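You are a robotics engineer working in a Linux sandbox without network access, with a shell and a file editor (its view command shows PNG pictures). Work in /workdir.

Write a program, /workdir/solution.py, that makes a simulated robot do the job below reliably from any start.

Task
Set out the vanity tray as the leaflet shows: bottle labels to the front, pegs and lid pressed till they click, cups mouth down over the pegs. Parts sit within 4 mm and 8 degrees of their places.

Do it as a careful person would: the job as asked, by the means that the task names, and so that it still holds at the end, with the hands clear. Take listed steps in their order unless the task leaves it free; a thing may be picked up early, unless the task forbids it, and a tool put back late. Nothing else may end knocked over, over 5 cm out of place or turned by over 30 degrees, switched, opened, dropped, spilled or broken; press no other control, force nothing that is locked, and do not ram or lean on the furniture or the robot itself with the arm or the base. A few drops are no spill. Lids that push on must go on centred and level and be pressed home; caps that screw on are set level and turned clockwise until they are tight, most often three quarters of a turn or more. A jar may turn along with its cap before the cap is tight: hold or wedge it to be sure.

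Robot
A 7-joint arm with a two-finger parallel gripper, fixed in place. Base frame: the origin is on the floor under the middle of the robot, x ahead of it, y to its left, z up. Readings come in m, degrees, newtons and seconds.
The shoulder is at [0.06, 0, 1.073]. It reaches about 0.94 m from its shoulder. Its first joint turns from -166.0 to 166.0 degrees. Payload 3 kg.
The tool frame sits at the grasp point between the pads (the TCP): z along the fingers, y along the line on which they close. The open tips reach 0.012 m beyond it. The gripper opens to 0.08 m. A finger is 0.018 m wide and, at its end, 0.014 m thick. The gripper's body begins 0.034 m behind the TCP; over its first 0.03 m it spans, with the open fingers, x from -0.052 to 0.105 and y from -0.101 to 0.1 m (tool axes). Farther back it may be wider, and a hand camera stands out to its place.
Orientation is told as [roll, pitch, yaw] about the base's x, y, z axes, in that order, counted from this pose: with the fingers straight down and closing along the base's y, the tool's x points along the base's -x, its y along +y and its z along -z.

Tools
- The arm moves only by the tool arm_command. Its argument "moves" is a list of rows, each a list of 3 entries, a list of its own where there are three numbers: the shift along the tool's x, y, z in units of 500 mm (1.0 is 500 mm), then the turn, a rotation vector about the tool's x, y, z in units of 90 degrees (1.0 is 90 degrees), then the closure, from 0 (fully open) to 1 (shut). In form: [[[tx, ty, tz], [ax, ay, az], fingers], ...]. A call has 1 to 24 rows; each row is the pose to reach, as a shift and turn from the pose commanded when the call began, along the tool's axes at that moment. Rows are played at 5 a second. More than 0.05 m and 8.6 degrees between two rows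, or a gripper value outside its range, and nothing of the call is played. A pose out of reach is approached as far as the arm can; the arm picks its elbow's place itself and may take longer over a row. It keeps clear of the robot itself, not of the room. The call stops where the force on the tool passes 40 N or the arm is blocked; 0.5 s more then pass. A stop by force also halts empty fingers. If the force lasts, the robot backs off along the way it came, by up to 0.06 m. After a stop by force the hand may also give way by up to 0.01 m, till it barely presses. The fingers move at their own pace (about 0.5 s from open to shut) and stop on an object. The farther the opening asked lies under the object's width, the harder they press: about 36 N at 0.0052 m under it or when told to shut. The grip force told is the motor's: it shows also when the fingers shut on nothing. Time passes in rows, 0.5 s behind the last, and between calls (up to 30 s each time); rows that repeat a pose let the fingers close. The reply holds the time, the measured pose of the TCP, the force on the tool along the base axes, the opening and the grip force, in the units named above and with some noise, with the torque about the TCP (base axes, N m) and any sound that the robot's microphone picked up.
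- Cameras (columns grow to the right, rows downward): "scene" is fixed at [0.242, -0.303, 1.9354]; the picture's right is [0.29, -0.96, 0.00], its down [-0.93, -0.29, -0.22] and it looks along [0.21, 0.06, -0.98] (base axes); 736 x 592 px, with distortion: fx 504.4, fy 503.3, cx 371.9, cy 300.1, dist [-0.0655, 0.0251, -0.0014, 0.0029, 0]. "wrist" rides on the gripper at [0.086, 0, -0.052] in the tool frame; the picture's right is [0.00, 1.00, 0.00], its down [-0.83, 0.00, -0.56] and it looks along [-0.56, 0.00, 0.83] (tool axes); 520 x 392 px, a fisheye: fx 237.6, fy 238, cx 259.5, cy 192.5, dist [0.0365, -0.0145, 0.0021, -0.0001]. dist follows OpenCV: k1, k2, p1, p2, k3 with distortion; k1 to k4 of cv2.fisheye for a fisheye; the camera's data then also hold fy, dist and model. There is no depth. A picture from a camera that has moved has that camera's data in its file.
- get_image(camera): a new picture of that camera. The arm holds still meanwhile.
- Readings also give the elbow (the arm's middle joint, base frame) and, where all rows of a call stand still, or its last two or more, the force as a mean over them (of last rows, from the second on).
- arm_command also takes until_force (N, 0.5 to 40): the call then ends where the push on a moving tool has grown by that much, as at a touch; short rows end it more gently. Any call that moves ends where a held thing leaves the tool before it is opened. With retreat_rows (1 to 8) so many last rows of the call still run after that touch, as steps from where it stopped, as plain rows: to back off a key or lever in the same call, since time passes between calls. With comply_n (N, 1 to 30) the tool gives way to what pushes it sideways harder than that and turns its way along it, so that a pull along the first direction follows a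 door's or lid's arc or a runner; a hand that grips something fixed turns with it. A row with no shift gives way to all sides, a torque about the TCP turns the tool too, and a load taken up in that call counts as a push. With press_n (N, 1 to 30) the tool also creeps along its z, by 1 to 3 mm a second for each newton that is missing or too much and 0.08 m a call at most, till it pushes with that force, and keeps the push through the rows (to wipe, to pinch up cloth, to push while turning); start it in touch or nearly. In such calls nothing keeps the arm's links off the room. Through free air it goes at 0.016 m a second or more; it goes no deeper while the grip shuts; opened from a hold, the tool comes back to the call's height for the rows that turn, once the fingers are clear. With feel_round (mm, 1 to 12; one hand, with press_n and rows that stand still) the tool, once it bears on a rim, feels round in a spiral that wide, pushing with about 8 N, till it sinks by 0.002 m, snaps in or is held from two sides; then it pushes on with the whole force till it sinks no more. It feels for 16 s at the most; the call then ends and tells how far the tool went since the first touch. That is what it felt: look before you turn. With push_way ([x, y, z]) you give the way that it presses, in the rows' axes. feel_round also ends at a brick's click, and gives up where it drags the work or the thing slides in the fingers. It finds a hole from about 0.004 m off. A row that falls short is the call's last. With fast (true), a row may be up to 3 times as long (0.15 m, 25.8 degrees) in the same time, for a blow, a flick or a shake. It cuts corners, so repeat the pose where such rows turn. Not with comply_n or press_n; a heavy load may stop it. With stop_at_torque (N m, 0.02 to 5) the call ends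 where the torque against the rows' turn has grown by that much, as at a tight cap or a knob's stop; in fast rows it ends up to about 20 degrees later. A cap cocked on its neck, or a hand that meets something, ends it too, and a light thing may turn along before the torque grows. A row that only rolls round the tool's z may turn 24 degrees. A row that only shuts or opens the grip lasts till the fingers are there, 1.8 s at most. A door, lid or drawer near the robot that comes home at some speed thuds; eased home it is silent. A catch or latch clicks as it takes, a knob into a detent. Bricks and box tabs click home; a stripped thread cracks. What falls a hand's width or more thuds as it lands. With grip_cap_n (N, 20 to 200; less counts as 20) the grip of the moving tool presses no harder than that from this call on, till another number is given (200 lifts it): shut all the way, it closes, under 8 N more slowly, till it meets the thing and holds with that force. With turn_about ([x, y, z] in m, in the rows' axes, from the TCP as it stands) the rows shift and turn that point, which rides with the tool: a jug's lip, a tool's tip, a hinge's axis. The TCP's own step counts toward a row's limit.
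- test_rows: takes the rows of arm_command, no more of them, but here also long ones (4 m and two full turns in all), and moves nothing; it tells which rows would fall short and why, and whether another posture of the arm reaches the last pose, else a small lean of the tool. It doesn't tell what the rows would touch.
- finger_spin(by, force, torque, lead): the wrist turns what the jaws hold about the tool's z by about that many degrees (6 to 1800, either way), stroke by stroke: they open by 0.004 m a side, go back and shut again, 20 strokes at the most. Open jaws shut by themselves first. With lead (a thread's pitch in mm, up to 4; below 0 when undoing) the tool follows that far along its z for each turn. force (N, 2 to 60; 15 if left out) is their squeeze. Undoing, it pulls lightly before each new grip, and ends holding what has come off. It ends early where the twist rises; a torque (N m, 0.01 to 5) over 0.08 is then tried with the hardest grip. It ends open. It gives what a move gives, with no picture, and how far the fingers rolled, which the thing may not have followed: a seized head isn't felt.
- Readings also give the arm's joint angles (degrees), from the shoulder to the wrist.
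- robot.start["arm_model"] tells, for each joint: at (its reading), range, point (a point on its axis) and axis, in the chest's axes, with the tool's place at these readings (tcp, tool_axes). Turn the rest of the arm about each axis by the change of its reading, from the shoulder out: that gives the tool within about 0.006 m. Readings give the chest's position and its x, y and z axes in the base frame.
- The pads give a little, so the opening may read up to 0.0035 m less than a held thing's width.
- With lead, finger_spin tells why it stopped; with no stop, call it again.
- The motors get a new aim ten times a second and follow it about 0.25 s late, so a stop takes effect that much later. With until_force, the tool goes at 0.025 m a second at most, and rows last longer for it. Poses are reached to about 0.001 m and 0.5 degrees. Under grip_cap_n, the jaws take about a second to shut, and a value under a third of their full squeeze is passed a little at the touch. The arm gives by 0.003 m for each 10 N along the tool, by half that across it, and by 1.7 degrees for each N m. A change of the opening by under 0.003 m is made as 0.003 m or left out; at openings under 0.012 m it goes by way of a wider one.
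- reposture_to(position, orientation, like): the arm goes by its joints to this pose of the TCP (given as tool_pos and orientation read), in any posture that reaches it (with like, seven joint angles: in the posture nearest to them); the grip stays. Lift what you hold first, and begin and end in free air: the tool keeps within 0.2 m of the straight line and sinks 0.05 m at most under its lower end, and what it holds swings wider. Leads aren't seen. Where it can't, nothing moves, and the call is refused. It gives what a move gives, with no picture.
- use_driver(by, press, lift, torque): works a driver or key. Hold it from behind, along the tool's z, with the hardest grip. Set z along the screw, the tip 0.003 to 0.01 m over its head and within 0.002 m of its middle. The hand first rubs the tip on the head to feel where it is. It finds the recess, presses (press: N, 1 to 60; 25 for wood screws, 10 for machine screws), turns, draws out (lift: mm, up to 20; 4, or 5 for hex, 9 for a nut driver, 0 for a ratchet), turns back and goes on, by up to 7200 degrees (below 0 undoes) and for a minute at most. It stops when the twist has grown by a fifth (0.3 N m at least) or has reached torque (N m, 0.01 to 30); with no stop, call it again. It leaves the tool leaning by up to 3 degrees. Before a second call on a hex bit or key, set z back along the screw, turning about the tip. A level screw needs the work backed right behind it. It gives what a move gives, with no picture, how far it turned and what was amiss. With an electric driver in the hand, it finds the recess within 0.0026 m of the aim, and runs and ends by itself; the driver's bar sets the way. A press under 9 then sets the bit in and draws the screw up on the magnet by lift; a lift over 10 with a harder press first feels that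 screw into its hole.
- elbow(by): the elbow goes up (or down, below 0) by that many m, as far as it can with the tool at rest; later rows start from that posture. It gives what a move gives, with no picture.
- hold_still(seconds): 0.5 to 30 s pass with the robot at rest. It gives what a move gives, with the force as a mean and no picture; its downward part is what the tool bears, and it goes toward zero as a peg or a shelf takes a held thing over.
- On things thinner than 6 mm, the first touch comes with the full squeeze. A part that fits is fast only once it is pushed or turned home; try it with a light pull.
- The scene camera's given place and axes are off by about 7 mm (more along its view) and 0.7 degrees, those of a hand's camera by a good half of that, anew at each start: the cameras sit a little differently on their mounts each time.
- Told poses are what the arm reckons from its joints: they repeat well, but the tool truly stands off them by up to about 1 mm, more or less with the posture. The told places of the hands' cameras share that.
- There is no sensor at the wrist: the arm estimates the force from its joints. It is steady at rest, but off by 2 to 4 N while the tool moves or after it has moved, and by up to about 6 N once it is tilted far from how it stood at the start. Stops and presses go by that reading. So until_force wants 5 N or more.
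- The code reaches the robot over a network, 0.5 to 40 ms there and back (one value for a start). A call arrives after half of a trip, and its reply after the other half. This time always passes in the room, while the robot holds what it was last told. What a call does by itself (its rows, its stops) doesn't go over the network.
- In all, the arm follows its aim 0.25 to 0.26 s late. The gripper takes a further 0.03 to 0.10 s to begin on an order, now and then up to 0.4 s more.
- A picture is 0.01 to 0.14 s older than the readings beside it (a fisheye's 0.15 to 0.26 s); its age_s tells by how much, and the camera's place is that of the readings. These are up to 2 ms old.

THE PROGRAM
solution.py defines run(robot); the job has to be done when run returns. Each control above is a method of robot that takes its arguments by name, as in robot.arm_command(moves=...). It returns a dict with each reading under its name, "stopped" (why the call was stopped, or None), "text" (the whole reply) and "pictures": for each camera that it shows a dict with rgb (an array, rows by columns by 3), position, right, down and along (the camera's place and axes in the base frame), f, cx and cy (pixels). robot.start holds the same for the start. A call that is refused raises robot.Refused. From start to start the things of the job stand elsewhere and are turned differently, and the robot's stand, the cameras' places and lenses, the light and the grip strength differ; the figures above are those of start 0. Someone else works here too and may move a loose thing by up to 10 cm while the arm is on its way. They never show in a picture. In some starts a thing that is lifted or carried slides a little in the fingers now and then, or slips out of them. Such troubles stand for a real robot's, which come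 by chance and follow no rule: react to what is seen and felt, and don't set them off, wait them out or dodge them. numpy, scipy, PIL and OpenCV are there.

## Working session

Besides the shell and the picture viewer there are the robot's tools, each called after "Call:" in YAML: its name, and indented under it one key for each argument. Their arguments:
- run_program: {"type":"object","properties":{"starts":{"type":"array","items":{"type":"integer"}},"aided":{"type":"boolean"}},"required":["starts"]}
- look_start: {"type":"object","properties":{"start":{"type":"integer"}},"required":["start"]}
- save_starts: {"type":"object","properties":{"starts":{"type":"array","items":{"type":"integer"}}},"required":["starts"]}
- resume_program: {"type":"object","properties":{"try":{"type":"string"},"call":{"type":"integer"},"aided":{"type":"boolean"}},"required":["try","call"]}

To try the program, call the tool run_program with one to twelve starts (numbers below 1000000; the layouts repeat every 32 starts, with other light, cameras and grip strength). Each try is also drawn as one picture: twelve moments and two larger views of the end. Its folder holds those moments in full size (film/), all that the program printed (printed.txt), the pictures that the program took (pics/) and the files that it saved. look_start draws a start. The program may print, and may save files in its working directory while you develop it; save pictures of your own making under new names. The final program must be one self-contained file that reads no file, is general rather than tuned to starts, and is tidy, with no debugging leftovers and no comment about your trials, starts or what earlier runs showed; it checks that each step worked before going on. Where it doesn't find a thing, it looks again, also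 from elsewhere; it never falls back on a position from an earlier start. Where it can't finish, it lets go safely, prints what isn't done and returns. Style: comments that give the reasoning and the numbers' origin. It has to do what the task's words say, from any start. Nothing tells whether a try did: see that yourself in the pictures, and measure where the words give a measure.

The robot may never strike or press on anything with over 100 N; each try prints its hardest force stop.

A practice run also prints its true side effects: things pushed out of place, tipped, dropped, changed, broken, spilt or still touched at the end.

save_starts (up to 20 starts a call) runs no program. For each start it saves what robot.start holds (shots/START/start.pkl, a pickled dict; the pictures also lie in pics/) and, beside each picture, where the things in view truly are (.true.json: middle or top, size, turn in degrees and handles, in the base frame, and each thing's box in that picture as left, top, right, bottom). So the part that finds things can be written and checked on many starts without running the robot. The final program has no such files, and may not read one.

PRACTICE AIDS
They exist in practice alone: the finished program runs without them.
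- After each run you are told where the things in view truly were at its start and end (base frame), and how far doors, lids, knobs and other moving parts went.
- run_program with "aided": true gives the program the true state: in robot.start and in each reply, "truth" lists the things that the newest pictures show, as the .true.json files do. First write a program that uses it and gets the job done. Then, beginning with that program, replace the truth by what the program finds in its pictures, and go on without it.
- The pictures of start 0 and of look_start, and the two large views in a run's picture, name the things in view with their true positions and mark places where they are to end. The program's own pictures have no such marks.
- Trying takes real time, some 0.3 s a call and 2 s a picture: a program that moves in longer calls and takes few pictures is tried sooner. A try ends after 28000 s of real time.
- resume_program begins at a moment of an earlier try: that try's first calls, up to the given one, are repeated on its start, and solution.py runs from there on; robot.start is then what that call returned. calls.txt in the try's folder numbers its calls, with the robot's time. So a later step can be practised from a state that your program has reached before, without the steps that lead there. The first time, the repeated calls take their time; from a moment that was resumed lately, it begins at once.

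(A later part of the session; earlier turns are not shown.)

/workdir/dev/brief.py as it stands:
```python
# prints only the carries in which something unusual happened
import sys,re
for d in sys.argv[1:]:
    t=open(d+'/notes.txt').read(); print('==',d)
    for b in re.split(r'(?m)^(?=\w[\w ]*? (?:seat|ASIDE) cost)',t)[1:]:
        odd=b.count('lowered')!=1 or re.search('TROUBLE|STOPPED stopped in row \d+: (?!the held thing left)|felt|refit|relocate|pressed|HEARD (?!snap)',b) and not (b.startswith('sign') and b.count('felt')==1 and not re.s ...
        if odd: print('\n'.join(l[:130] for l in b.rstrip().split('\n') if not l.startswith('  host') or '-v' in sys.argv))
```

Call:
run_program:
  starts: [2,3,7,9]
  aided: true

```text
start 2: the program ran to its end; ended at 793 s after 484 calls; force stops 0; side effects: none; picture: runs/026_start2/film.png
truly, at the start (base frame, m): hand wash dispenser middle [0.469, 0.684, 0.835], turned 104.0 degrees; amenity caddy middle [0.392, 0.281, 0.771], turned 44.0 degrees; shower cap carton middle [0.424, 0.388, 0.79], turned 144.0 degrees; cotton bud carton middle [0.221, 0.372, 0.79], turned -93.0 degrees; teal dental kit middle [0.431, 0.516, 0.84], turned 45.0 degrees; comb carton middle [0.403, 0.488, 0.82], turned 45.0 degrees; orange dental kit middle [0.379, 0.464, 0.84], turned 45.0 degrees; welcome sign middle [0.264, 0.348, 0.785], turned 45.0 degrees; rinse cup middle [0.838, -0.098, 0.782], turned -164.0 degrees; rinse cup middle [0.943, 0.044, 0.782], turned -65.0 degrees; shampoo miniature middle [0.551, 0.089, 0.781], turned 76.0 degrees; conditioner miniature middle [0.636, -0.023, 0.781], turned 143.0 degrees; shower gel miniature middle [0.56, 0.002, 0.781], turned -46.0 degrees; body lotion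 miniature middle [0.477, 0.054, 0.781], turned -74.0 degrees; china soap dish middle [0.293, 0.231, 0.751], turned -30.0 degrees; lavender soap middle [0.391, 0.164, 0.75], turned -33.0 degrees
truly, at the end (base frame, m): hand wash dispenser middle [0.577, 0.33, 0.845], turned -45.0 degrees; amenity caddy middle [0.65, 0.262, 0.781], turned -45.0 degrees; shower cap carton middle [0.625, 0.27, 0.805], turned 135.0 degrees; cotton bud carton middle [0.658, 0.236, 0.805], turned -45.0 degrees; teal dental kit middle [0.639, 0.293, 0.85], turned -45.0 degrees; comb carton middle [0.66, 0.27, 0.83], turned -46.0 degrees; orange dental kit middle [0.682, 0.248, 0.85], turned -45.0 degrees; welcome sign middle [0.367, 0.308, 0.741], turned 31.0 degrees; rinse cup middle [0.826, 0.086, 0.792], turned 176.0 degrees; rinse cup middle [0.771, 0.143, 0.792], turned -65.0 degrees; shampoo miniature middle [0.58, 0.205, 0.791], turned -44.0 degrees; conditioner miniature middle [0.612, 0.174, 0.791], turned -44.0 degrees; shower gel miniature middle [0.643, 0.141, 0.791], turned -44.0 degrees; body lotion miniature middle [0.675, 0.109, 0.791], turned -46.0 degrees; china soap dish middle [0.523, 0.261, 0.761], turned 135.0 degrees; lavender soap middle [0.521, 0.26, 0.774], turned 133.0 degrees
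right cup: the right cup slipped out of the fingers.
sign: the sign slipped out of the fingers.
There is no way to take the sign and set it in.
There is no way to take the sign and set it in.
Not done: ['sign']

start 3: the program ran to its end; ended at 1068 s after 600 calls; force stops 0; side effects: none; picture: runs/026_start3/film.png
truly, at the start (base frame, m): hand wash dispenser middle [0.546, 0.098, 0.835], turned -167.0 degrees; amenity caddy middle [0.403, 0.133, 0.771], turned 5.0 degrees; shower cap carton middle [0.679, 0.14, 0.79], turned 153.0 degrees; cotton bud carton middle [0.468, 0.269, 0.79], turned -113.0 degrees; teal dental kit middle [0.57, 0.21, 0.84], turned 0.0 degrees; comb carton middle [0.53, 0.21, 0.82], turned 0.0 degrees; orange dental kit middle [0.496, 0.21, 0.84], turned 0.0 degrees; welcome sign middle [0.333, 0.209, 0.785], turned 0.0 degrees; rinse cup middle [0.428, -0.502, 0.782], turned -100.0 degrees; rinse cup middle [0.542, -0.558, 0.782], turned 23.0 degrees; shampoo miniature middle [0.349, -0.293, 0.781], turned 78.0 degrees; conditioner miniature middle [0.357, -0.118, 0.781], turned -59.0 degrees; shower gel miniature middle [0.284, -0.605, 0.781], turned -36.0 degrees; body lotion miniature middle [0.288, 0.14, 0.781], turned 64.0 degrees; china soap dish middle [0.312, 0.052, 0.751], turned -4.0 degrees; lavender soap middle [0.287, -0.123, 0.75], turned 149.0 degrees
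truly, at the end (base frame, m): hand wash dispenser middle [0.54, -0.025, 0.845], turned -89.0 degrees; amenity caddy middle [0.545, -0.125, 0.781], turned -90.0 degrees; shower cap carton middle [0.531, -0.101, 0.805], turned 90.0 degrees; cotton bud carton middle [0.531, -0.148, 0.805], turned 90.0 degrees; teal dental kit middle [0.557, -0.095, 0.85], turned -90.0 degrees; comb carton middle [0.557, -0.125, 0.83], turned -90.0 degrees; orange dental kit middle [0.557, -0.157, 0.85], turned -90.0 degrees; welcome sign middle [0.452, -0.345, 0.79], turned -90.0 degrees; rinse cup middle [0.545, -0.374, 0.792], turned -101.0 degrees; rinse cup middle [0.545, -0.293, 0.792], turned 24.0 degrees; shampoo miniature middle [0.454, -0.116, 0.791], turned -90.0 degrees; conditioner miniature middle [0.455, -0.16, 0.791], turned -89.0 degrees; shower gel miniature middle [0.456, -0.205, 0.791], turned -90.0 degrees; body lotion miniature middle [0.455, -0.251, 0.791], turned -90.0 degrees; china soap dish middle [0.455, -0.035, 0.761], turned 90.0 degrees; lavender soap middle [0.455, -0.035, 0.774], turned -90.0 degrees
Not done: []

start 7: the program crashed; ended at 1366 s after 792 calls; force stops 1, the hardest at 40 N; side effects: vt comb is still touched; picture: runs/026_start7/film.png
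truly, at the start (base frame, m): hand wash dispenser middle [0.432, 0.48, 0.835], turned -53.0 degrees; amenity caddy middle [0.607, 0.651, 0.771], turned -11.0 degrees; shower cap carton middle [0.355, 0.66, 0.79], turned 63.0 degrees; cotton bud carton middle [0.512, 0.711, 0.79], turned 114.0 degrees; teal dental kit middle [0.434, 0.644, 0.84], turned 44.0 degrees; comb carton middle [0.405, 0.617, 0.82], turned 44.0 degrees; orange dental kit middle [0.38, 0.593, 0.84], turned 44.0 degrees; welcome sign middle [0.264, 0.479, 0.785], turned 44.0 degrees; rinse cup middle [0.821, 0.055, 0.782], turned -151.0 degrees; rinse cup middle [0.914, 0.126, 0.782], turned -35.0 degrees; shampoo miniature middle [0.702, 0.048, 0.781], turned -135.0 degrees; conditioner miniature middle [0.526, 0.253, 0.781], turned -105.0 degrees; shower gel miniature middle [0.363, 0.286, 0.781], turned 80.0 degrees; body lotion miniature middle [0.499, 0.177, 0.781], turned 119.0 degrees; china soap dish middle [0.371, 0.391, 0.751], turned -71.0 degrees; lavender soap middle [0.459, 0.231, 0.75], turned -46.0 degrees
truly, at the end (base frame, m): hand wash dispenser middle [0.577, 0.471, 0.845], turned -45.0 degrees; amenity caddy middle [0.65, 0.403, 0.781], turned -45.0 degrees; shower cap carton middle [0.624, 0.41, 0.805], turned 135.0 degrees; cotton bud carton middle [0.657, 0.378, 0.805], turned 135.0 degrees; teal dental kit middle [0.637, 0.434, 0.85], turned -45.0 degrees; comb carton middle [0.5, 0.715, 0.771], turned -136.0 degrees; orange dental kit middle [0.681, 0.39, 0.85], turned -46.0 degrees; welcome sign middle [0.74, 0.183, 0.79], turned -45.0 degrees; rinse cup middle [0.827, 0.227, 0.792], turned 30.0 degrees; rinse cup middle [0.77, 0.284, 0.792], turned -37.0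 degrees; shampoo miniature middle [0.58, 0.347, 0.791], turned -44.0 degrees; conditioner miniature middle [0.612, 0.314, 0.791], turned -45.0 degrees; shower gel miniature middle [0.644, 0.282, 0.791], turned -44.0 degrees; body lotion miniature middle [0.675, 0.251, 0.791], turned -45.0 degrees; china soap dish middle [0.523, 0.403, 0.761], turned 135.0 degrees; lavender soap middle [0.523, 0.404, 0.774], turned 134.0 degrees
, in call
    if len(_LOG["calls"]) > 1300 + 900 * bool(_DROPS) or sum(x.startswith("TROUBLE") for x in _NOTES) > 7 + 2 * _DROPS: raise SystemError("dev guard")
                                                                                                                        ^^^^^^^^^^^^^^^^^^^^^^^^^^^^^^
SystemError: dev guard

Traceback (most recent call last):
  File "solution.py", line 2176, in see_to
    self.take(move)
    ~~~~~~~~~^^^^^^
  File "solution.py", line 1930, in take
    raise Trouble("the hand met something on its way down")
<run_path>.Trouble: the hand met something on its way down

During handling of the above exception, another exception occurred:

Traceback (most recent call last):
  File "solution.py", line 2290, in run
    _run(_Spy(robot))
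    ~~~~^^^^^^^^^^^^^
  File "solution.py", line 2214, in run
    Job(robot).work()
    ~~~~~~~~~~~~~~~^^
  File "solution.py", line 2206, in work
    self.see_to(part)
    ~~~~~~~~~~~^^^^^^
  File "solution.py", line 2269, in _see2
    _see(self, thing)
    ~~~~^^^^^^^^^^^^^
  File "solution.py", line 2181, in see_to
    self.recover()
    ~~~~~~~~~~~~^^
  File "solution.py", line 2136, in recover
    arm.set_opening(min(max(arm.opening, arm.width + 8 * MM), FULL_OPENING))
    ~~~~~~~~~~~~~~~^^^^^^^^^^^^^^^^^^^^^^^^^^^^^^^^^^^^^^^^^^^^^^^^^^^^^^^^^
  File "solution.py", line 1278, in set_opening
    self.command([self.aimed] * 2, **options)
    ~~~~~~~~~~~~^^^^^^^^^^^^^^^^^^^^^^^^^^^^^
  File "solution.py", line 1248, in command
    self.state = self.robot.arm_command(moves=[
                 ~~~~~~~~~~~~~~~~~~~~~~^^^^^^^^
  File "solution.py", line 2232, in call
    if len(_LOG["calls"]) > 1300 + 900 * bool(_DROPS) or sum(x.startswith("TROUBLE") for x in _NOTES) > 7 + 2 * _DROPS: raise SystemError("dev guard")
                                                                                                                        ^^^^^^^^^^^^^^^^^^^^^^^^^^^^^^
SystemError: dev guard

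start 9: the program ran to its end; ended at 904 s after 567 calls; force stops 0; side effects: none; picture: runs/026_start9/film.png
truly, at the start (base frame, m): hand wash dispenser middle [0.558, 0.715, 0.835], turned 141.0 degrees; amenity caddy middle [0.24, 0.515, 0.771], turned 30.0 degrees; shower cap carton middle [0.35, 0.508, 0.79], turned -165.0 degrees; cotton bud carton middle [0.424, 0.783, 0.79], turned -162.0 degrees; teal dental kit middle [0.244, 0.666, 0.84], turned 45.0 degrees; comb carton middle [0.215, 0.637, 0.82], turned 45.0 degrees; orange dental kit middle [0.191, 0.613, 0.84], turned 45.0 degrees; welcome sign middle [0.077, 0.497, 0.785], turned 45.0 degrees; rinse cup middle [0.707, 0.004, 0.782], turned -108.0 degrees; rinse cup middle [0.814, 0.146, 0.782], turned -10.0 degrees; shampoo miniature middle [0.575, 0.006, 0.781], turned -47.0 degrees; conditioner miniature middle [0.348, 0.246, 0.781], turned -87.0 degrees; shower gel miniature middle [0.531, 0.154, 0.781], turned -140.0 degrees; body lotion miniature middle [0.415, 0.167, 0.781], turned -24.0 degrees; china soap dish middle [0.172, 0.396, 0.751], turned -112.0 degrees; lavender soap middle [0.256, 0.283, 0.75], turned -57.0 degrees
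truly, at the end (base frame, m): hand wash dispenser middle [0.436, 0.47, 0.845], turned -44.0 degrees; amenity caddy middle [0.51, 0.402, 0.781], turned -45.0 degrees; shower cap carton middle [0.485, 0.408, 0.805], turned 135.0 degrees; cotton bud carton middle [0.517, 0.376, 0.805], turned 135.0 degrees; teal dental kit middle [0.498, 0.433, 0.85], turned -45.0 degrees; comb carton middle [0.52, 0.411, 0.83], turned -45.0 degrees; orange dental kit middle [0.54, 0.391, 0.85], turned -45.0 degrees; welcome sign middle [0.599, 0.183, 0.79], turned -45.0 degrees; rinse cup middle [0.686, 0.227, 0.792], turned -109.0 degrees; rinse cup middle [0.628, 0.284, 0.792], turned -10.0 degrees; shampoo miniature middle [0.439, 0.347, 0.791], turned -45.0 degrees; conditioner miniature middle [0.471, 0.315, 0.791], turned -45.0 degrees; shower gel miniature middle [0.502, 0.282, 0.791], turned -44.0 degrees; body lotion miniature middle [0.534, 0.25, 0.791], turned -44.0 degrees; china soap dish middle [0.382, 0.402, 0.761], turned 135.0 degrees; lavender soap middle [0.382, 0.402, 0.774], turned 134.0 degrees
conditioner: the conditioner slipped out of the fingers.
Not done: []
```

```bash
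cd /workdir && cat /tmp/t36_1.txt; python3 dev/brief.py runs/026_start2 runs/026_start3 runs/026_start9 | grep -v "search\|there 0"
```

```text
left peg 5 z21 4s stand 7.3 (-48>42); seat 0.0 (0>0)
left peg 6 z0 12s right cup stand 0.0 (0>0); lay 9.6 (0>0); seat 5.5 (24>-66)
left peg 1 z20 7s lay 22.2 (-28>-28); stand 12.7 (16>-74); seat 0.0 (0>0)
left cup 0 z-0 5s lay 9.5 (-12>-12); stand 4.8 (-48>49); seat 0.0 (0>0)
left cup 5 z21 6s lay 11.0 (-8>-8); stand 7.4 (36>-61); seat 0.0 (0>0)
left cup 5 z21 2s NONE
jar 4 z0 7s lay 7.0 (8>8); stand 2.0 (-52>38); seat 0.3 (-8>-8)
jar 10 z-0 3s stand 2.3 (-52>38); seat 0.3 (8>8)
jar 11 z0 2s NONE
lid 11 z21 1s NONE
lid 11 z0 2s NONE
lid 9 z0 6s shampoo stand 0.0 (0>0); NONE
yellow carton 8 z-0 10s dispenser stand 0.0 (0>0); lay 10.7 (0>0); stand 3.2 (-44>46); seat 0.0 (0>0)
yellow carton 2 z21 2s stand 3.8 (-32>58); seat 0.0 (0>0)
yellow carton 1 z21 5s lay 8.2 (-4>-4); stand 3.2 (-44>46); seat 0.0 (0>0)
orange kit 9 z21 2s seat 2.5 (-48>42)
orange kit 6 z0 1s seat 6.9 (-48>42)
orange kit 4 z0 1s stand 11.8 (-16>74); seat 0.0 (0>0)
comb 11 z0 7s lay 13.5 (0>0); stand 12.0 (-44>46); seat 4.1 (-24>-24)
comb 2 z21 21s lay 13.2 (0>0); stand 12.0 (-44>46); seat 4.1 (24>24)
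comb 9 z20 17s lay 13.5 (0>0); stand 12.3 (-44>46); seat 4.1 (-24>-24)
teal kit 3 z21 9s lay 7.8 (-48>-48); seat 3.6 (-40>50)
teal kit 1 z21 5s stand 10.6 (-16>74); seat 0.0 (0>0)
teal kit 4 z0 6s seat 4.0 (-44>46)
dispenser 0 z-0 4s stand 6.8 (20>-70); seat 0.3 (0>0)
dispenser 6 z0 3s stand 6.3 (20>-70); seat 0.3 (0>0)
dispenser 10 z-0 3s NONE
shampoo 7 z0 2s NONE
shampoo 5 z21 2s stand 5.4 (-52>38); seat 0.5 (0>0)
shampoo 4 z0 2s stand 4.7 (-36>54); seat 0.5 (0>0)
body lotion 7 z0 2s stand 4.9 (-48>42); seat 2.5 (0>0)
body lotion 9 z-0 1s stand 9.8 (20>-70); seat 2.5 (0>0)
body lotion 5 z-0 5s lay 5.9 (0>0); stand 4.1 (-48>42); seat 2.5 (0>0)
sign 6 z0 2s NONE
sign 11 z0 4s NONE
sign 6 z0 3s NONE
== runs/026_start2
right cup seat cost 0.0 w 59 [ 0. -0.] call 99
  latest 0.64
  hover 0.67 [-0.3 -1.3 -0.1] 0.0
   STOPPED stopped in row 2: the held thing left the tool; the commanded pose is  call 108
   STOPPED stopped in row 2: the held thing left the tool; the commanded pose is  call 110
  closed w56.1 f1.8 s0.81 r0.81 [-1.   0.2 -0.7]
   STOPPED stopped in row 1: the held thing left the tool; the commanded pose is  call 113
  gauge 0.09 [-0.1  0.1 -0.3] slid 0.23 [-0.9  0.2 12.2] 119
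TROUBLE the right cup slipped out of the fingers 120
   relocate right cup 0.72 [   1.9 -176.2    0.2] 0
   TRUTH right cup [0.828, -0.091, 0.782] tilt 0 yaw 176.0 [0.74, 0.825] err [-0.2  1.3  0.8] lean 0
   TRUTH right cup [0.771, 0.143, 0.792] tilt 0 yaw -65.0 [0.75, 0.835] err [  56.8 -232.7   -9.2] lean 0
lid seat cost 0.0 w 16 [ 0. -0.] call 169
  latest 0.49
  hover 0.51 [-1.  -0.3 -0.1] 0.0
  closed w15.0 f24.0 s0.64 r0.49 [-0.8 -0.  -0.8]
  gauge 0.45 [-0.  -0.  -0.1] slid 0.45 [ 0.  -0.  -0.1] 183
  refit 0.45 turned 0.52 [-0.1 -0.2  1. ] 3
  lowered [0. 0.] [0.3 0.1 2.6] of 7.5 [-2.6, -0.6, 2.2] 186
   HEARD snap call 187
  pushed True [ 0.2  0.3 -0.9] [-2.8, -0.9, 1.6]
  after 0.35 rival 0.26 [ 1.  -1.2  0.6] 0.0
dispenser seat cost 0.6 w 23.4 [-90.   8.] call 310
  latest 0.41
  hover 0.42 [ 1.1 -0.6 -0. ] 1.0
  alike 286 286 235 0
  closed w23.7 f24.3 s0.64 r0.61 [ 0.3  1.3 -0.6]
  gauge 0.57 [-0.1  0.2 -0. ] slid 0.60 [-0.3  0.3 -0.3] 325
  lowered [0. 0.] [ 0.1 -0.1  0.9] of 10.0 [0.4, -2.1, -2.0] 328
  after 0.20 rival 0.17 [-1.1 -0.2  0.5] 0.2
  after 0.27 rival 0.09 [-0.4  0.6  1. ] 0.2
shampoo seat cost 0.5 w 20 [105.  -0.] call 372
  latest 0.63
  hover 0.68 [-0.6 -0.2  0.1] 0.0
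  closed w20.1 f23.4 s0.78 r0.73 [ 0.   0.2 -0.6]
  gauge 0.96 [ 0.3 -0.1 -0.3] slid 0.98 [ 0.2 -0.1  0. ] 386
  label -2
  lowered [0. 0.] [0.4 0.  1.1] of 10.0 [-2.3, -0.3, 2.2] 389
  after 0.59 rival 0.00 [-0.2 -0.1  0.1] 0.0
  label after None
conditioner seat cost 2.5 w 20 [90. -0.] call 392
  latest 0.72
  hover 0.77 [-0.2 -0.3  0.3] 0.0
conditioner seat cost 2.5 w 20 [90. -0.] call 396
  latest 0.75
  hover 0.67 [-0.2  0.3  0.4] 0.0
conditioner seat cost 3.3 w 20 [105.  -8.] call 400
  latest 0.53
  hover 0.53 [-0.5 -0.9 -0.1] 0.0
  closed w20.1 f24.3 s0.66 r0.57 [-0.2  0.3 -0.2]
  gauge 0.97 [ 0.5  0.1 -0. ] slid 0.97 [0.4 0.2 0.2] 413
  label 2
  lowered [0. 0.] [0.4 0.6 0.3] of 10.0 [-3.6, -1.0, 6.1] 415
  after 0.82 rival 0.00 [0.3 0.5 0.3] 0.0
  label after 2
shower gel seat cost 2.5 w 20 [90. -0.] call 418
  latest 0.35
  hover 0.52 [1.1 0.8 0.1] 0.0
  closed w20.1 f24.4 s0.68 r0.61 [ 0.  -0.5  0.1]
  gauge 0.80 [ 0.1 -0.4  0.1] slid 0.79 [ 0.1 -0.3 -0. ] 432
  label 2
  lowered [0. 0.] [ 0.5  0.2 -1. ] of 10.0 [-2.2, 0.4, 4.9] 435
  after 0.57 rival 0.00 [ 0.7  0.5 -0.1] 0.0
  label after 0.0
body lotion seat cost 2.8 w 20 [90. -8.] call 438
  latest 0.63
  hover 0.64 [0.9 0.  0.1] 0.0
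  closed w20.1 f23.7 s0.75 r0.79 [ 0.  -0.5 -0.1]
  gauge 0.85 [ 0.3 -0.  -0.2] slid 0.86 [ 0.3 -0.  -0. ] 452
  label 10
  lowered [0. 0.] [ 0.2 -0.  -0.2] of 10.0 [-1.1, -0.1, 0.8] 455
  after 0.61 rival 0.00 [ 0.4 -0.1  0.1] 0.0
  label after -2
sign seat cost 0.4 w 3 [ 0. -8.] call 458
  latest 0.80
  holder 0.75 [0.5 0.4 0.3]
  hover 0.86 [0.6 0.3 0.5] 0.0
  closed w2.4 f23.7 s0.95 r0.90 [-0.4  0.1 -0.3]
   STOPPED stopped in row 8: the held thing left the tool; the commanded pose is  call 467
TROUBLE the sign slipped out of the fingers 467
   relocate sign 0.66 [-12.8 -60.4   1.4] 90
   marks [0.1 0.4]
   TRUTH sign [0.367, 0.308, 0.741] tilt 90 yaw 31.0 [0.74, 0.743] err [0.6 0.8 0.2] lean 90
TROUBLE no way sign
TROUBLE no way sign
== runs/026_start3
left cup seat cost 0.0 w 59 [ 0. -0.] call 77
  latest 0.04
   relocate left cup 0.64 [ 37.6 -67.8  -0.6] 0
   TRUTH left cup [0.428, -0.502, 0.782] tilt 0 yaw -100.0 [0.74, 0.825] err [ 151.3 -122.    -0.5] lean 0
   TRUTH left cup [0.578, -0.625, 0.782] tilt 0 yaw 24.0 [0.74, 0.825] err [ 1.3  1.  -0.5] lean 0
yellow carton seat cost 0.0 w 16 [180.  -0.] call 196
   review dispenser 0.03 at 0.24 200
   relocate dispenser 0.20 [13.5 -5.3  5.4] 5
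   TRUTH dispenser [0.546, 0.098, 0.835] tilt 0 yaw -167.0 [0.74, 0.931] err None lean 0
   relocate dispenser 0.21 [-0.4 -0.5  0.1] 0
   TRUTH dispenser [0.546, 0.098, 0.835] tilt 0 yaw -167.0 [0.74, 0.931] err None lean 0
   relocate dispenser 0.26 [-0.1 -0.5  0.3] 0
   TRUTH dispenser [0.546, 0.098, 0.835] tilt 0 yaw -167.0 [0.74, 0.931] err None lean 0
found dispenser 0.25
soap ASIDE cost 13.8 w 54 [-90. -48.] call 397
  latest 0.45
  hover 0.41 [ 0.  -1.2  0.1] -1.1
  closed w53.6 f25.0 s0.19 r0.27 [-0.1 -0.  -0. ]
  gauge 0.44 [-1.5  0.   0.5] slid 0.58 [-3.1  0.   1.4] 411
  refit 0.44 turned 0.85 [2.7 0.  2.4] 7
  lowered [0. 0.] [ 0.1 -0.1  0.9] of 0 [1.0, 0.1, 1.0] 414
  after 0.60 rival 0.00 [-0.5 -0.6 -0. ] 0.8
soap seat cost 4.9 w 54 [-90.  16.] call 417
  latest 0.52
  hover 0.51 [-1.   0.5 -0.3] -0.9
  closed w53.6 f24.9 s0.37 r0.46 [-0.3  0.   0.1]
  gauge 0.33 [-0.8 -0.1 -0.5] slid 0.50 [-0.6 -0.  -1.5] 431
  refit 0.33 turned 0.50 [-1.5 -0.1 -0.9] 3
  lowered [0. 0.] [ 0.4 -0.1 -1.1] of 8.0 [-4.1, -1.4, 2.7] 434
  after 0.36 rival 0.35 [1.4 0.4 0.3] 0.6
  after 0.50 rival 0.50 [0.6 0.  0.1] 1.3
  after 0.58 rival 0.57 [ 0.8 -0.1  0.3] 1.9
shampoo seat cost 5.4 w 20 [75. 16.] call 442
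  latest 0.62
  hover 0.64 [-0.5  0.6  0.2] 0.0
  closed w20.0 f25.3 s0.86 r0.76 [-0.  -0.6 -0.6]
  gauge 0.78 [0.2 0.2 0. ] slid 0.81 [ 0.1  0.2 -0.1] 458
  label 2
  lowered [0. 0.] [-0.9 -1.1  0.1] of 10.0 [-2.1, -1.3, 2.8] 461
  after 0.47 rival 0.00 [-1.2 -0.8  0.2] 0.0
  label after 0.0
conditioner seat cost 5.9 w 20 [ 90. -16.] call 464
  latest 0.74
  hover 0.70 [0.6 0.4 0.1] 0.0
conditioner seat cost 6.4 w 20 [ 90. -16.] call 468
  latest 0.87
  hover 0.89 [0.3 0.3 0.2] 0.0
conditioner seat cost 6.1 w 20 [ 90. -16.] call 472
  latest 0.50
  hover 0.45 [-0.4 -0.8  0.2] 0.0
conditioner seat cost 2.8 w 20 [90. -0.] call 496
  latest 0.61
  hover 0.68 [0.1 0.7 0.1] 0.0
conditioner seat cost 2.8 w 20 [90. -0.] call 501
  latest 0.62
  hover 0.60 [ 0.4 -1.  -0.1] 0.0
  closed w20.0 f24.4 s0.74 r0.72 [-0.1 -0.1  0.1]
  gauge 0.96 [ 0.4 -0.3 -0.8] slid 0.98 [ 0.6 -0.3 -0.7] 515
  label -2
  lowered [0. 0.] [1.  0.  0.5] of 10.0 [-2.1, -0.8, 1.8] 518
  after 0.79 rival 0.00 [0.8 0.1 0.5] 0.0
  label after 2
shower gel seat cost 2.5 w 20 [90. -0.] call 521
  latest 0.57
  hover 0.50 [-0.   1.3 -0.2] 0.0
  closed w20.0 f24.9 s0.79 r0.77 [-0.  -0.1 -0.3]
  gauge 0.76 [ 0.5 -0.1 -0.3] slid 0.79 [ 0.6 -0.1 -0.3] 534
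  label -12
  lowered [0. 0.] [ 0.4 -0.1  0.5] of 10.0 [-1.6, -0.9, 2.8] 537
  after 0.50 rival 0.00 [ 1.6 -0.1  0.2] 0.0
  label after 2
body lotion seat cost 8.3 w 20 [105.  32.] call 540
  latest 0.65
  hover 0.58 [-0.5 -0.9  0.4] 0.0
body lotion seat cost 7.9 w 20 [90. 40.] call 545
  latest 0.70
  hover 0.71 [0.1 0.3 0.5] 0.0
  closed w20.0 f24.8 s0.64 r0.62 [-0.1 -0.2  0.2]
  gauge 0.85 [-0.1 -0.1 -0. ] slid 0.84 [-0.  -0.1 -0. ] 561
  label -10
  lowered [0. 0.] [-0.1 -0.1  0.5] of 10.0 [-2.1, -0.9, 3.7] 564
  after 0.67 rival 0.00 [-0.  -0.7  0.3] 0.0
  label after 0.0
== runs/026_start9
dispenser ASIDE cost 1.9 w 23.4 [ 90. -24.] call 201
  latest 0.25
  hover 0.28 [-0.9 -1.6 -0.4] 1.8
  alike 254 254 190 0
  closed w23.6 f24.0 s0.57 r0.57 [-0.3 -0.5 -0.1]
  gauge 0.51 [0.5 0.5 0.2] slid 0.52 [0.7 0.6 0.4] 216
  lowered [0. 0.] [ 0.5 -0.   0.4] of 0 [0.7, 0.8, -0.6] 219
  after 0.19 rival 0.00 [ 0.2 -0.3 -0.1] 0.1
  after 0.18 rival 0.00 [ 0.3 -0.5 -0. ] 0.3
  after 0.18 rival 0.00 [ 0.6 -0.8  0.5] 0.9
comb seat cost 4.4 w 13 [180. -24.] call 288
  latest 0.00
  hover 0.35 [-0.6  0.   0. ] -0.4
  closed w12.5 f17.3 s0.79 r0.00 [0.1 0.  0.1]
  gauge 0.89 [-0.6 -0.  -0.2] slid 0.89 [-1.6 -0.  -0.6] 303
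  lowered [0. 0.] [ 0.4  0.8 -0.2] of 57.0 [1.2, -2.1, 8.0] 307
  after 0.00 rival 0.00 [ 0.   0.1 -0. ] 0.2
  after 0.00 rival 0.00 [-0.2 -0.2  0. ] 2.1
  after 0.61 rival 0.00 [-0.3 -0.   0. ] 0.7
soap seat cost 5.9 w 54 [-90.   8.] call 373
  latest 0.29
  hover 0.33 [-0.1 -0.2  0.9] 1.8
  closed w53.2 f23.6 s0.33 r0.38 [-0.7 -0.2 -1. ]
  gauge 0.44 [ 1.1  0.2 -0.2] slid 0.57 [ 2.4  0.2 -1.5] 390
  refit 0.44 turned 0.67 [ 0.3  0.1 -0.9] 1
  lowered [0. 0.] [ 0.6  0.4 -0.5] of 8.0 [0.0, -1.8, 5.5] 393
  after 0.37 rival 0.33 [ 0.1 -0.3  0.2] 0.8
  after 0.45 rival 0.44 [0.8 0.3 0.3] 0.8
  after 0.48 rival 0.45 [ 0.3 -0.3  0.2] 2.0
shampoo seat cost 0.5 w 20 [105.  -0.] call 403
  latest 0.69
  hover 0.51 [0.6 1.3 0.3] 0.0
  closed w20.1 f24.5 s0.88 r0.88 [ 0.4  0.7 -0.1]
  gauge 0.94 [ 0.4 -0.2 -0.3] slid 0.90 [ 0.7 -0.2 -0.7] 418
  label -4
  lowered [0. 0.] [0.3 0.4 0.5] of 10.0 [0.0, -1.1, 3.5] 421
  after 0.61 rival 0.00 [0.4 0.6 0.4] 0.0
  label after 0.0
conditioner seat cost 3.3 w 20 [ 90. -16.] call 424
  latest 0.64
  hover 0.61 [-0.5  0.7  0.1] 0.0
conditioner seat cost 3.5 w 20 [ 90. -16.] call 428
  latest 0.51
  hover 0.47 [ 0.5 -0.3  0.2] 0.0
  closed w20.1 f24.4 s0.72 r0.70 [ 0.1 -0.6 -0.1]
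   STOPPED stopped in row 4: the held thing left the tool; the commanded pose is  call 437
TROUBLE the conditioner slipped out of the fingers 437
   relocate conditioner 0.70 [-36.7 -23.3   0.1] 0
   TRUTH conditioner [0.348, 0.245, 0.781] tilt 0 yaw -80.0 [0.74, 0.823] err [0.2 0.6 0.2] lean 0
conditioner seat cost 3.9 w 20 [90. -8.] call 445
  latest 0.52
  hover 0.65 [0.1 0.9 0.2] 0.0
conditioner seat cost 4.1 w 20 [90. -8.] call 451
  latest 0.51
  hover 0.56 [ 0.1 -0.3  0.1] 0.0
  closed w20.1 f23.6 s0.73 r0.75 [0.1 0.3 0.3]
  gauge 0.93 [-0.   0.2 -0.5] slid 0.95 [ 0.3  0.2 -0.9] 466
  label 2
  lowered [0. 0.] [0.4 0.1 0.1] of 10.0 [0.5, -1.4, 2.3] 469
  after 0.74 rival 0.00 [0.4 0.  0.3] 0.0
  label after 0.0
shower gel seat cost 2.5 w 20 [90. -0.] call 472
  latest 0.16
   TRUTH shower gel [0.531, 0.154, 0.781] tilt 0 yaw -140.0 [0.74, 0.823] err [0.4 0.6 0.3] lean 0
shower gel seat cost 2.5 w 20 [90. -0.] call 481
  latest 0.17
  hover 0.40 [ 0.6 -0.6  0.1] 0.0
  closed w20.1 f23.7 s0.90 r0.90 [ 0.   0.  -0.2]
  gauge 0.77 [ 0.1 -0.3 -0. ] slid 0.73 [-0.  -0.2  0.5] 496
  label 2
  lowered [0. 0.] [ 0.5 -0.2 -0.1] of 10.0 [1.7, -2.5, 1.7] 499
  after 0.51 rival 0.00 [ 0.7  0.  -0. ] 0.0
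  label after 0.0
body lotion seat cost 3.5 w 20 [90. -8.] call 502
  latest 0.64
  hover 0.64 [0.5 1.5 0.1] 0.0
  closed w20.1 f24.1 s0.85 r0.76 [ 0.2  0.3 -0.1]
  gauge 0.84 [ 0.4 -0.1  0. ] slid 0.83 [ 0.2 -0.1  0.5] 517
  label 0.0
  lowered [0. 0.] [ 0.5  0.5 -1.3] of 10.0 [-1.1, -2.3, 5.3] 519
  after 0.71 rival 0.00 [ 0.3  0.1 -0.2] 0.0
  label after None
sign seat cost 0.0 w 3 [ 0. -0.] call 522
  latest 0.86
  holder 0.84 [-0.3  0.7 -0.3]
  hover 0.84 [-0.2  0.7 -0.2] -0.1
  closed w2.7 f24.3 s0.89 r0.92 [-0.1  0.1 -0.2]
  felt -1.0 540
  lowered [0. 0.] [0.9 0.5 8. ] of 10.0 [1.7, -1.7, -0.8] 544
  felt -1.0 552
  lowered [0. 0.] [ 0.1 -0.6 -1.2] of 10.0 [2.3, -2.1, 4.3] 556
  after 0.72 rival 0.15 [ 1.4  0.3 -1.1] 2.9/workdir/dev/brief.py:6: SyntaxWarning: invalid escape sequence '\d'
  odd=b.count('lowered')!=1 or re.search('TROUBLE|STOPPED stopped in row \d+: (?!the held thing left)|felt|refit|relocate|pressed|HEARD (?!snap)',b) and not (b.startswith('sign') and b.count('felt')==1 and not re.search('TROUBLE|relocate',b)) or b.count('after')>1
```

```bash
cd /workdir && python3 dev/brief.py runs/026_start7 | grep -v "search\|there 0" | head -120; grep "ASIDE" runs/026_start7/notes.txt
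```

```text
== runs/026_start7
right peg seat cost 4.4 w 16 [135. -40.] call 57
  latest 0.72
  hover 0.74 [-1.5 -0.1 -0.1] -0.0
  closed w14.9 f43.3 s0.73 r0.65 [-0.6 -0.  -0.6]
  gauge 0.66 [ 0.1 -0.  -0. ] slid 1.00 [2.8 0.3 0.9] 73
  lowered [0. 0.] [-0.5  0.1  4.3] of 6.0 [-2.1, 1.0, 2.2] 76
  pushed False [-0.8  0.9  3.9] [-2.7, 1.4, 3.8]
   HEARD snap call 78
  pressed True [-1.   0.5 -1.6] [-1.4, 0.9, 3.6] stopped in row 15: it sank and bears again, or is held from two sides; the comman
  after 0.42 rival 0.00 [ 0.2  1.5 -0. ] 0.0
teal kit ASIDE cost 8.4 w 17 [ 0. -0.] call 190
   review dispenser 0.07 at 0.18 193
   relocate dispenser 0.41 [-0.4 -0.4 -0.6] 0
   TRUTH dispenser [0.432, 0.48, 0.835] tilt 0 yaw -53.0 [0.74, 0.931] err [ 1.9  1.9 -1.3] lean 0
comb ASIDE cost 26.8 w 13 [180.  24.] call 221
  latest 0.57
  hover 0.75 [-0.  -0.3 -0.2] -1.0
  closed w12.6 f14.6 s0.66 r0.76 [-0.3 -0.   0.1]
TROUBLE the arm did not get there (out of reach) 234
   relocate comb 0.48 [  7.8   3.3 -11.6] 90
   marks [0. 0.]
   TRUTH comb [0.465, 0.674, 0.783] tilt 115 yaw -136.0 [0.74, 0.826] err [ -2.9  -5.6 -21.6] lean 90
caddy seat cost 9.0 w 58 [180. -32.] call 267
  latest 0.61
  hover 0.72 [ 0.  -0.8 -1.2] 0.0
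  alike 492 492 396 0
  closed w57.8 f43.2 s0.76 r0.76 [ 0.3  0.1 -0.5]
  gauge 0.82 [ 0.2 -0.   0. ] slid 0.87 [ 0.1 -0.  -0.4] 281
   STOPPED stopped in row 14: the arm was blocked (forearm on something outside); call 283
   STOPPED stopped in row 11: the arm was blocked (forearm on something outside); call 284
   STOPPED stopped in row 9: the arm was blocked (forearm on something outside);  call 285
  lowered [0. 0.] [ 3.8  4.6 12.5] of 10.0 [-1.6, -0.6, 0.1] 285
  gauge 0.80 [ 0.  -0.1 -0. ] slid 0.83 [-0.1 -0.  -0.5] 290
  refit 0.80 turned 0.84 [-0.1 -0.  -0.4] 0
   STOPPED stopped in row 14: the arm was blocked (forearm on something outside); call 292
   STOPPED stopped in row 11: the arm was blocked (forearm on something outside); call 293
   STOPPED stopped in row 11: the arm was blocked (forearm on something outside); call 294
   STOPPED stopped in row 9: the arm was blocked (forearm on something outside);  call 295
  lowered [0. 0.] [ 3.5  4.7 10.5] of 10.0 [-0.6, 0.4, 0.1] 295
   STOPPED stopped in row 14: the arm was blocked (forearm on something outside); call 298
  lowered [ 1. -1.] [-0.9 -0.1  8.3] of 10.0 [-2.0, -0.2, 2.0] 300
   STOPPED stopped in row 12: the arm was blocked (forearm on something outside); call 303
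  lowered [-1.  1.] [2.4 2.8 9.4] of 10.0 [-1.8, 0.2, 1.0] 305
  gauge 0.80 [ 0.1 -0.1 -0. ] slid 0.87 [-0.1 -0.1 -0.5] 310
  refit 0.80 turned 0.86 [-0.1 -0.1 -0.4] 0
  lowered [1. 1.] [-0.3 -0.4  7.2] of 10.0 [0.1, -1.9, 0.5] 314
  lowered [-1. -1.] [1.4 1.1 4. ] of 10.0 [-2.5, -2.2, 2.0] 318
  gauge 0.82 [-0. -0.  0.] slid 0.88 [-0.2 -0.  -0.3] 323
  felt -0.8 326
  refit 0.82 turned 0.85 [-0.1 -0.  -0.2] 0
  lowered [1.4 0. ] [0.1 0.1 3.2] of 10.0 [-2.6, -1.1, 0.7] 330
  gauge 0.82 [ 0. -0. -0.] slid 0.87 [-0.1 -0.1 -0.4] 335
  felt -0.8 338
  refit 0.82 turned 0.87 [-0.1 -0.1 -0.4] 0
  lowered [-1.4 -0. ] [1.6 1.2 2.4] of 10.0 [-1.5, -0.8, -0.3] 341
  after 0.66 rival 0.31 [-0.1  1.  -0. ] 0.1
comb ASIDE cost 13.3 w 12.99999999999999 [180.  78.] call 408
   review comb 0.23 at 0.27 410
  latest 0.17
   relocate comb 0.48 [30.5 -1.8  9.6] 91
   marks [0. 0.]
   TRUTH comb [0.477, 0.675, 0.78] tilt 111 yaw -136.0 [0.74, 0.819] err [ 3.7  1.2 -9.8] lean 91
comb ASIDE cost 13.8 w 13.00000000000001 [  0. -61.] call 418
  latest 0.48
  hover 0.52 [-2.3 -0.8 -0. ] 0.5
   marks [0. 0.]
   STOPPED stopped in row 11: the force on the tool passed its limit at 40 N (the call 424
TROUBLE the hand met something on its way down 425
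comb ASIDE cost 13.9 w 13.00000000000001 [  0. -89.] call 427
  latest 0.28
  hover 0.41 [ 8.6 -1.2 -0. ] 6.9
   marks [0. 0.]
comb ASIDE cost 14.1 w 13.00000000000001 [  0. -60.] call 431
  latest 0.58
  hover 0.59 [ 1.4 -1.5 -0. ] 0.8
   marks [0. 0.]
TROUBLE the hand met something on its way down 438
comb ASIDE cost 14.2 w 13.00000000000001 [  0. -60.] call 440
  latest 0.46
  hover 0.52 [ 0.7 -0.1 -0. ] 0.1
   marks [0. 0.]
TROUBLE the hand met something on its way down 447
comb ASIDE cost 14.5 w 13.00000000000001 [  0. -59.] call 449
  latest 0.48
  hover 0.48 [ 1.2  0.3 -0. ] 1.0
   marks [0. 0.]
TROUBLE the hand met something on its way down 456
comb ASIDE cost 13.3 w 13.00000000000001 [  0. -63.] call 458
  latest 0.63
  hover 0.55 [1.4 0.5 0. ] 0.6
   marks [0. 0.]
TROUBLE the hand met something on its way down 465
dish seat cost 0.8 w 9 [-90.  16.] call 509
  latest 0.58
  hover 0.64 [-0.6 -1.1  0.4] -0.3
  closed w9.1 f42.9 s0.54 r0.55 [-0.2 -0.3 -0. ]
  gauge 0.71 [-2.3 -0.7  1.3] slid 0.96 [-3.2 -0.3  1.8] 524
  lowered [0. 0.] [0.3 0.6 9. ] of 10.0 [-1.2, 1.8, 2.0] 527
  gauge 0.95 [-0.5 -0.   0.2] slid 0.95 [-0.6  0.   0.3] 532
  refit 0.95 turned 0.95 [-0.1  0.1 -1.5] 2
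  lowered [0. 0.] [-0.6 -0.3  5.4] of 10.0 [-0.1, -0.4, 1.8] 537
  gauge 0.16 [ 0.1 -0.  -0. ] slid 0.57 [ 5.  -0.8 18.6] 542
  felt 4.8 545
  refit 0.21 turned 0.82 [ 7.5 -0.9 15. ] 7
  lowered [-1. -1.] [  0.    0.2 -11.9] of 10.0 [-0.3, 0.6, 2.2] 549
  after 0.18 rival 0.50 [ 0. -0. -0.] 0.4
  after 0.37 rival 0.54 [-0.7  0.1 -0.1] 0.6
  after 0.51 rival 0.58 [-0.5  0.7 -0.2] 0.3
dish seat cost 0.6 w 9 [-90.   8.] call 558
  latest 0.31
  hover 0.57 [-2.2 -2.4  0.2] -0.5
  closed w9.1 f42.5 s0.03 r0.22 [ 2.7 -0.7  0.4]
  gauge 0.14 [ 0.2 -0.2  0.1] slid 0.41 [ 1.6 -0.2  3.8] 571
  felt 8.8 574
  refit 0.22 turned 0.49 [ 8.2 -0.  -2.6] 12
  lowered [0. 0.] [0.6 0.1 2.7] of 10.0 [-0.4, 1.2, 1.3] 578
  after 0.41 rival 0.72 [1.4 0.3 0.2] 0.2
  after 0.42 rival 0.58 [1.2 0.3 0.4] 0.3
  after 0.50 rival 0.59 [-0.9 -1.8  0.5] 0.1
pink carton ASIDE cost 7.8 w 40 [-90. -16.] call 168
teal kit ASIDE cost 8.4 w 17 [ 0. -0.] call 190
teal kit ASIDE cost 8.4 w 17 [ 0. -0.] call 199
comb ASIDE cost 26.8 w 13 [180.  24.] call 221
orange kit ASIDE cost 24.0 w 17 [ 0. -0.] call 247
comb ASIDE cost 13.3 w 12.99999999999999 [180.  78.] call 408
comb ASIDE cost 13.8 w 13.00000000000001 [  0. -61.] call 418
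comb ASIDE cost 13.9 w 13.00000000000001 [  0. -89.] call 427
comb ASIDE cost 14.1 w 13.00000000000001 [  0. -60.] call 431
comb ASIDE cost 14.2 w 13.00000000000001 [  0. -60.] call 440
comb ASIDE cost 14.5 w 13.00000000000001 [  0. -59.] call 449
comb ASIDE cost 13.3 w 13.00000000000001 [  0. -63.] call 458
soap ASIDE cost 5.9 w 34 [180. -24.] call 610
comb ASIDE cost 11.5 w 13.000000000000034 [  0. -59.] call 782/workdir/dev/brief.py:6: SyntaxWarning: invalid escape sequence '\d'
  odd=b.count('lowered')!=1 or re.search('TROUBLE|STOPPED stopped in row \d+: (?!the held thing left)|felt|refit|relocate|pressed|HEARD (?!snap)',b) and not (b.startswith('sign') and b.count('felt')==1 and not re.search('TROUBLE|relocate',b)) or b.count('after')>1
```

```bash
cd /workdir && sed -i 's/row \\d+/row [0-9]+/' dev/brief.py; ls shots/7/pics runs/026_start7 runs/026_start7/film; sed -n 1,200p runs/026_start7/notes.txt | grep -n -A14 "^pink carton ASIDE\|^comb ASIDE cost 26" | cut -c1-150; cat dev/fall.py
```

```text
runs/026_start7:
calls.txt
film
film.png
log.pkl
notes.txt
pics
printed.txt
solution.py

runs/026_start7/film:
00_0s.png
01_39s.png
02_104s.png
03_150s.png
04_216s.png
05_299s.png
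06_449s.png
07_623s.png
08_874s.png
09_1021s.png
10_1197s.png
11_1366s.png

shots/7/pics:
000_scene.json
000_scene.png
000_scene.true.json
000_wrist.json
000_wrist.png
000_wrist.true.json
77:pink carton ASIDE cost 7.8 w 40 [-90. -16.] call 168
78-  latest 0.58
79-  hover 0.68 [-0.7 -0.6 -0.1] 0.5
80-  closed w38.8 f20.7 s0.81 r0.83 [-1.1  0.  -0.9]
81-  gauge 1.00 [ 1.1 -0.   0.2] slid 1.00 [ 1.2 -0.   0.2] 185
82-  lowered [0. 0.] [-0.2 -0.6 -1. ] of 0 [-0.7, 0.1, 4.2] 187
83-  after 0.79 rival 0.00 [ 0.1 -0.7  0.1] 1.5
84-teal kit ASIDE cost 8.4 w 17 [ 0. -0.] call 190
85-   review dispenser 0.07 at 0.18 193
86-   relocate dispenser there 0.37
87-   search dispenser 0.00 1 0.41
88-   search dispenser 0.04 1 0.22
89-   search dispenser 0.08 4 0.29
90-   search dispenser 0.12 36 0.17
91-   search free 0.38
--
101:comb ASIDE cost 26.8 w 13 [180.  24.] call 221
102-  latest 0.57
103-  hover 0.75 [-0.  -0.3 -0.2] -1.0
104-  closed w12.6 f14.6 s0.66 r0.76 [-0.3 -0.   0.1]
105-TROUBLE the arm did not get there (out of reach) 234
106-   relocate comb there 0.00
107-   search comb 0.00 1 0.23
108-   search comb 0.04 2 0.26
109-   search comb 0.08 6 0.56
110-   search comb 0.12 32 0.22
111-   search free 0.58
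112-   relocate comb 0.48 [  7.8   3.3 -11.6] 90
113-   marks [0. 0.]
114-   TRUTH comb [0.465, 0.674, 0.783] tilt 115 yaw -136.0 [0.74, 0.826] err [ -2.9  -5.6 -21.6] lean 90
115-orange kit ASIDE cost 24.0 w 17 [ 0. -0.] call 247
exec(open('/workdir/dev/common.py').read())
def views_after(d,call,n):
    L=pickle.load(open(d+'/log.pkl','rb')); i=[k for k,m in enumerate(L['pics']) if m['call']>call][0]
    L,V=load_run(d,i,i+n); return L,V
def world_at(L,v):
    W=World(); W.counter=L['counter']
    for k,p in v.meta['poses'].items(): W.things[k].pose=p
    for t in W.things.values():
        if t.seat and t.pose is not None:
            t.clicked=True; t.seated=W.things[t.seat[0]].pose is not None and W.in_seat(t); t.clicked=t.seated
    W.extent=Delaunay([p[:2,3] for p in L['pics'][20]['poses'].values() if p is not None])
    return W
def around(v,p,w=150,s=2.5):
    c=v.project(np.array(p)[None])[0][0]; return crop((v.rgb*1.2).clip(0,255).astype(np.uint8),c[0],c[1],w,w,s)
```

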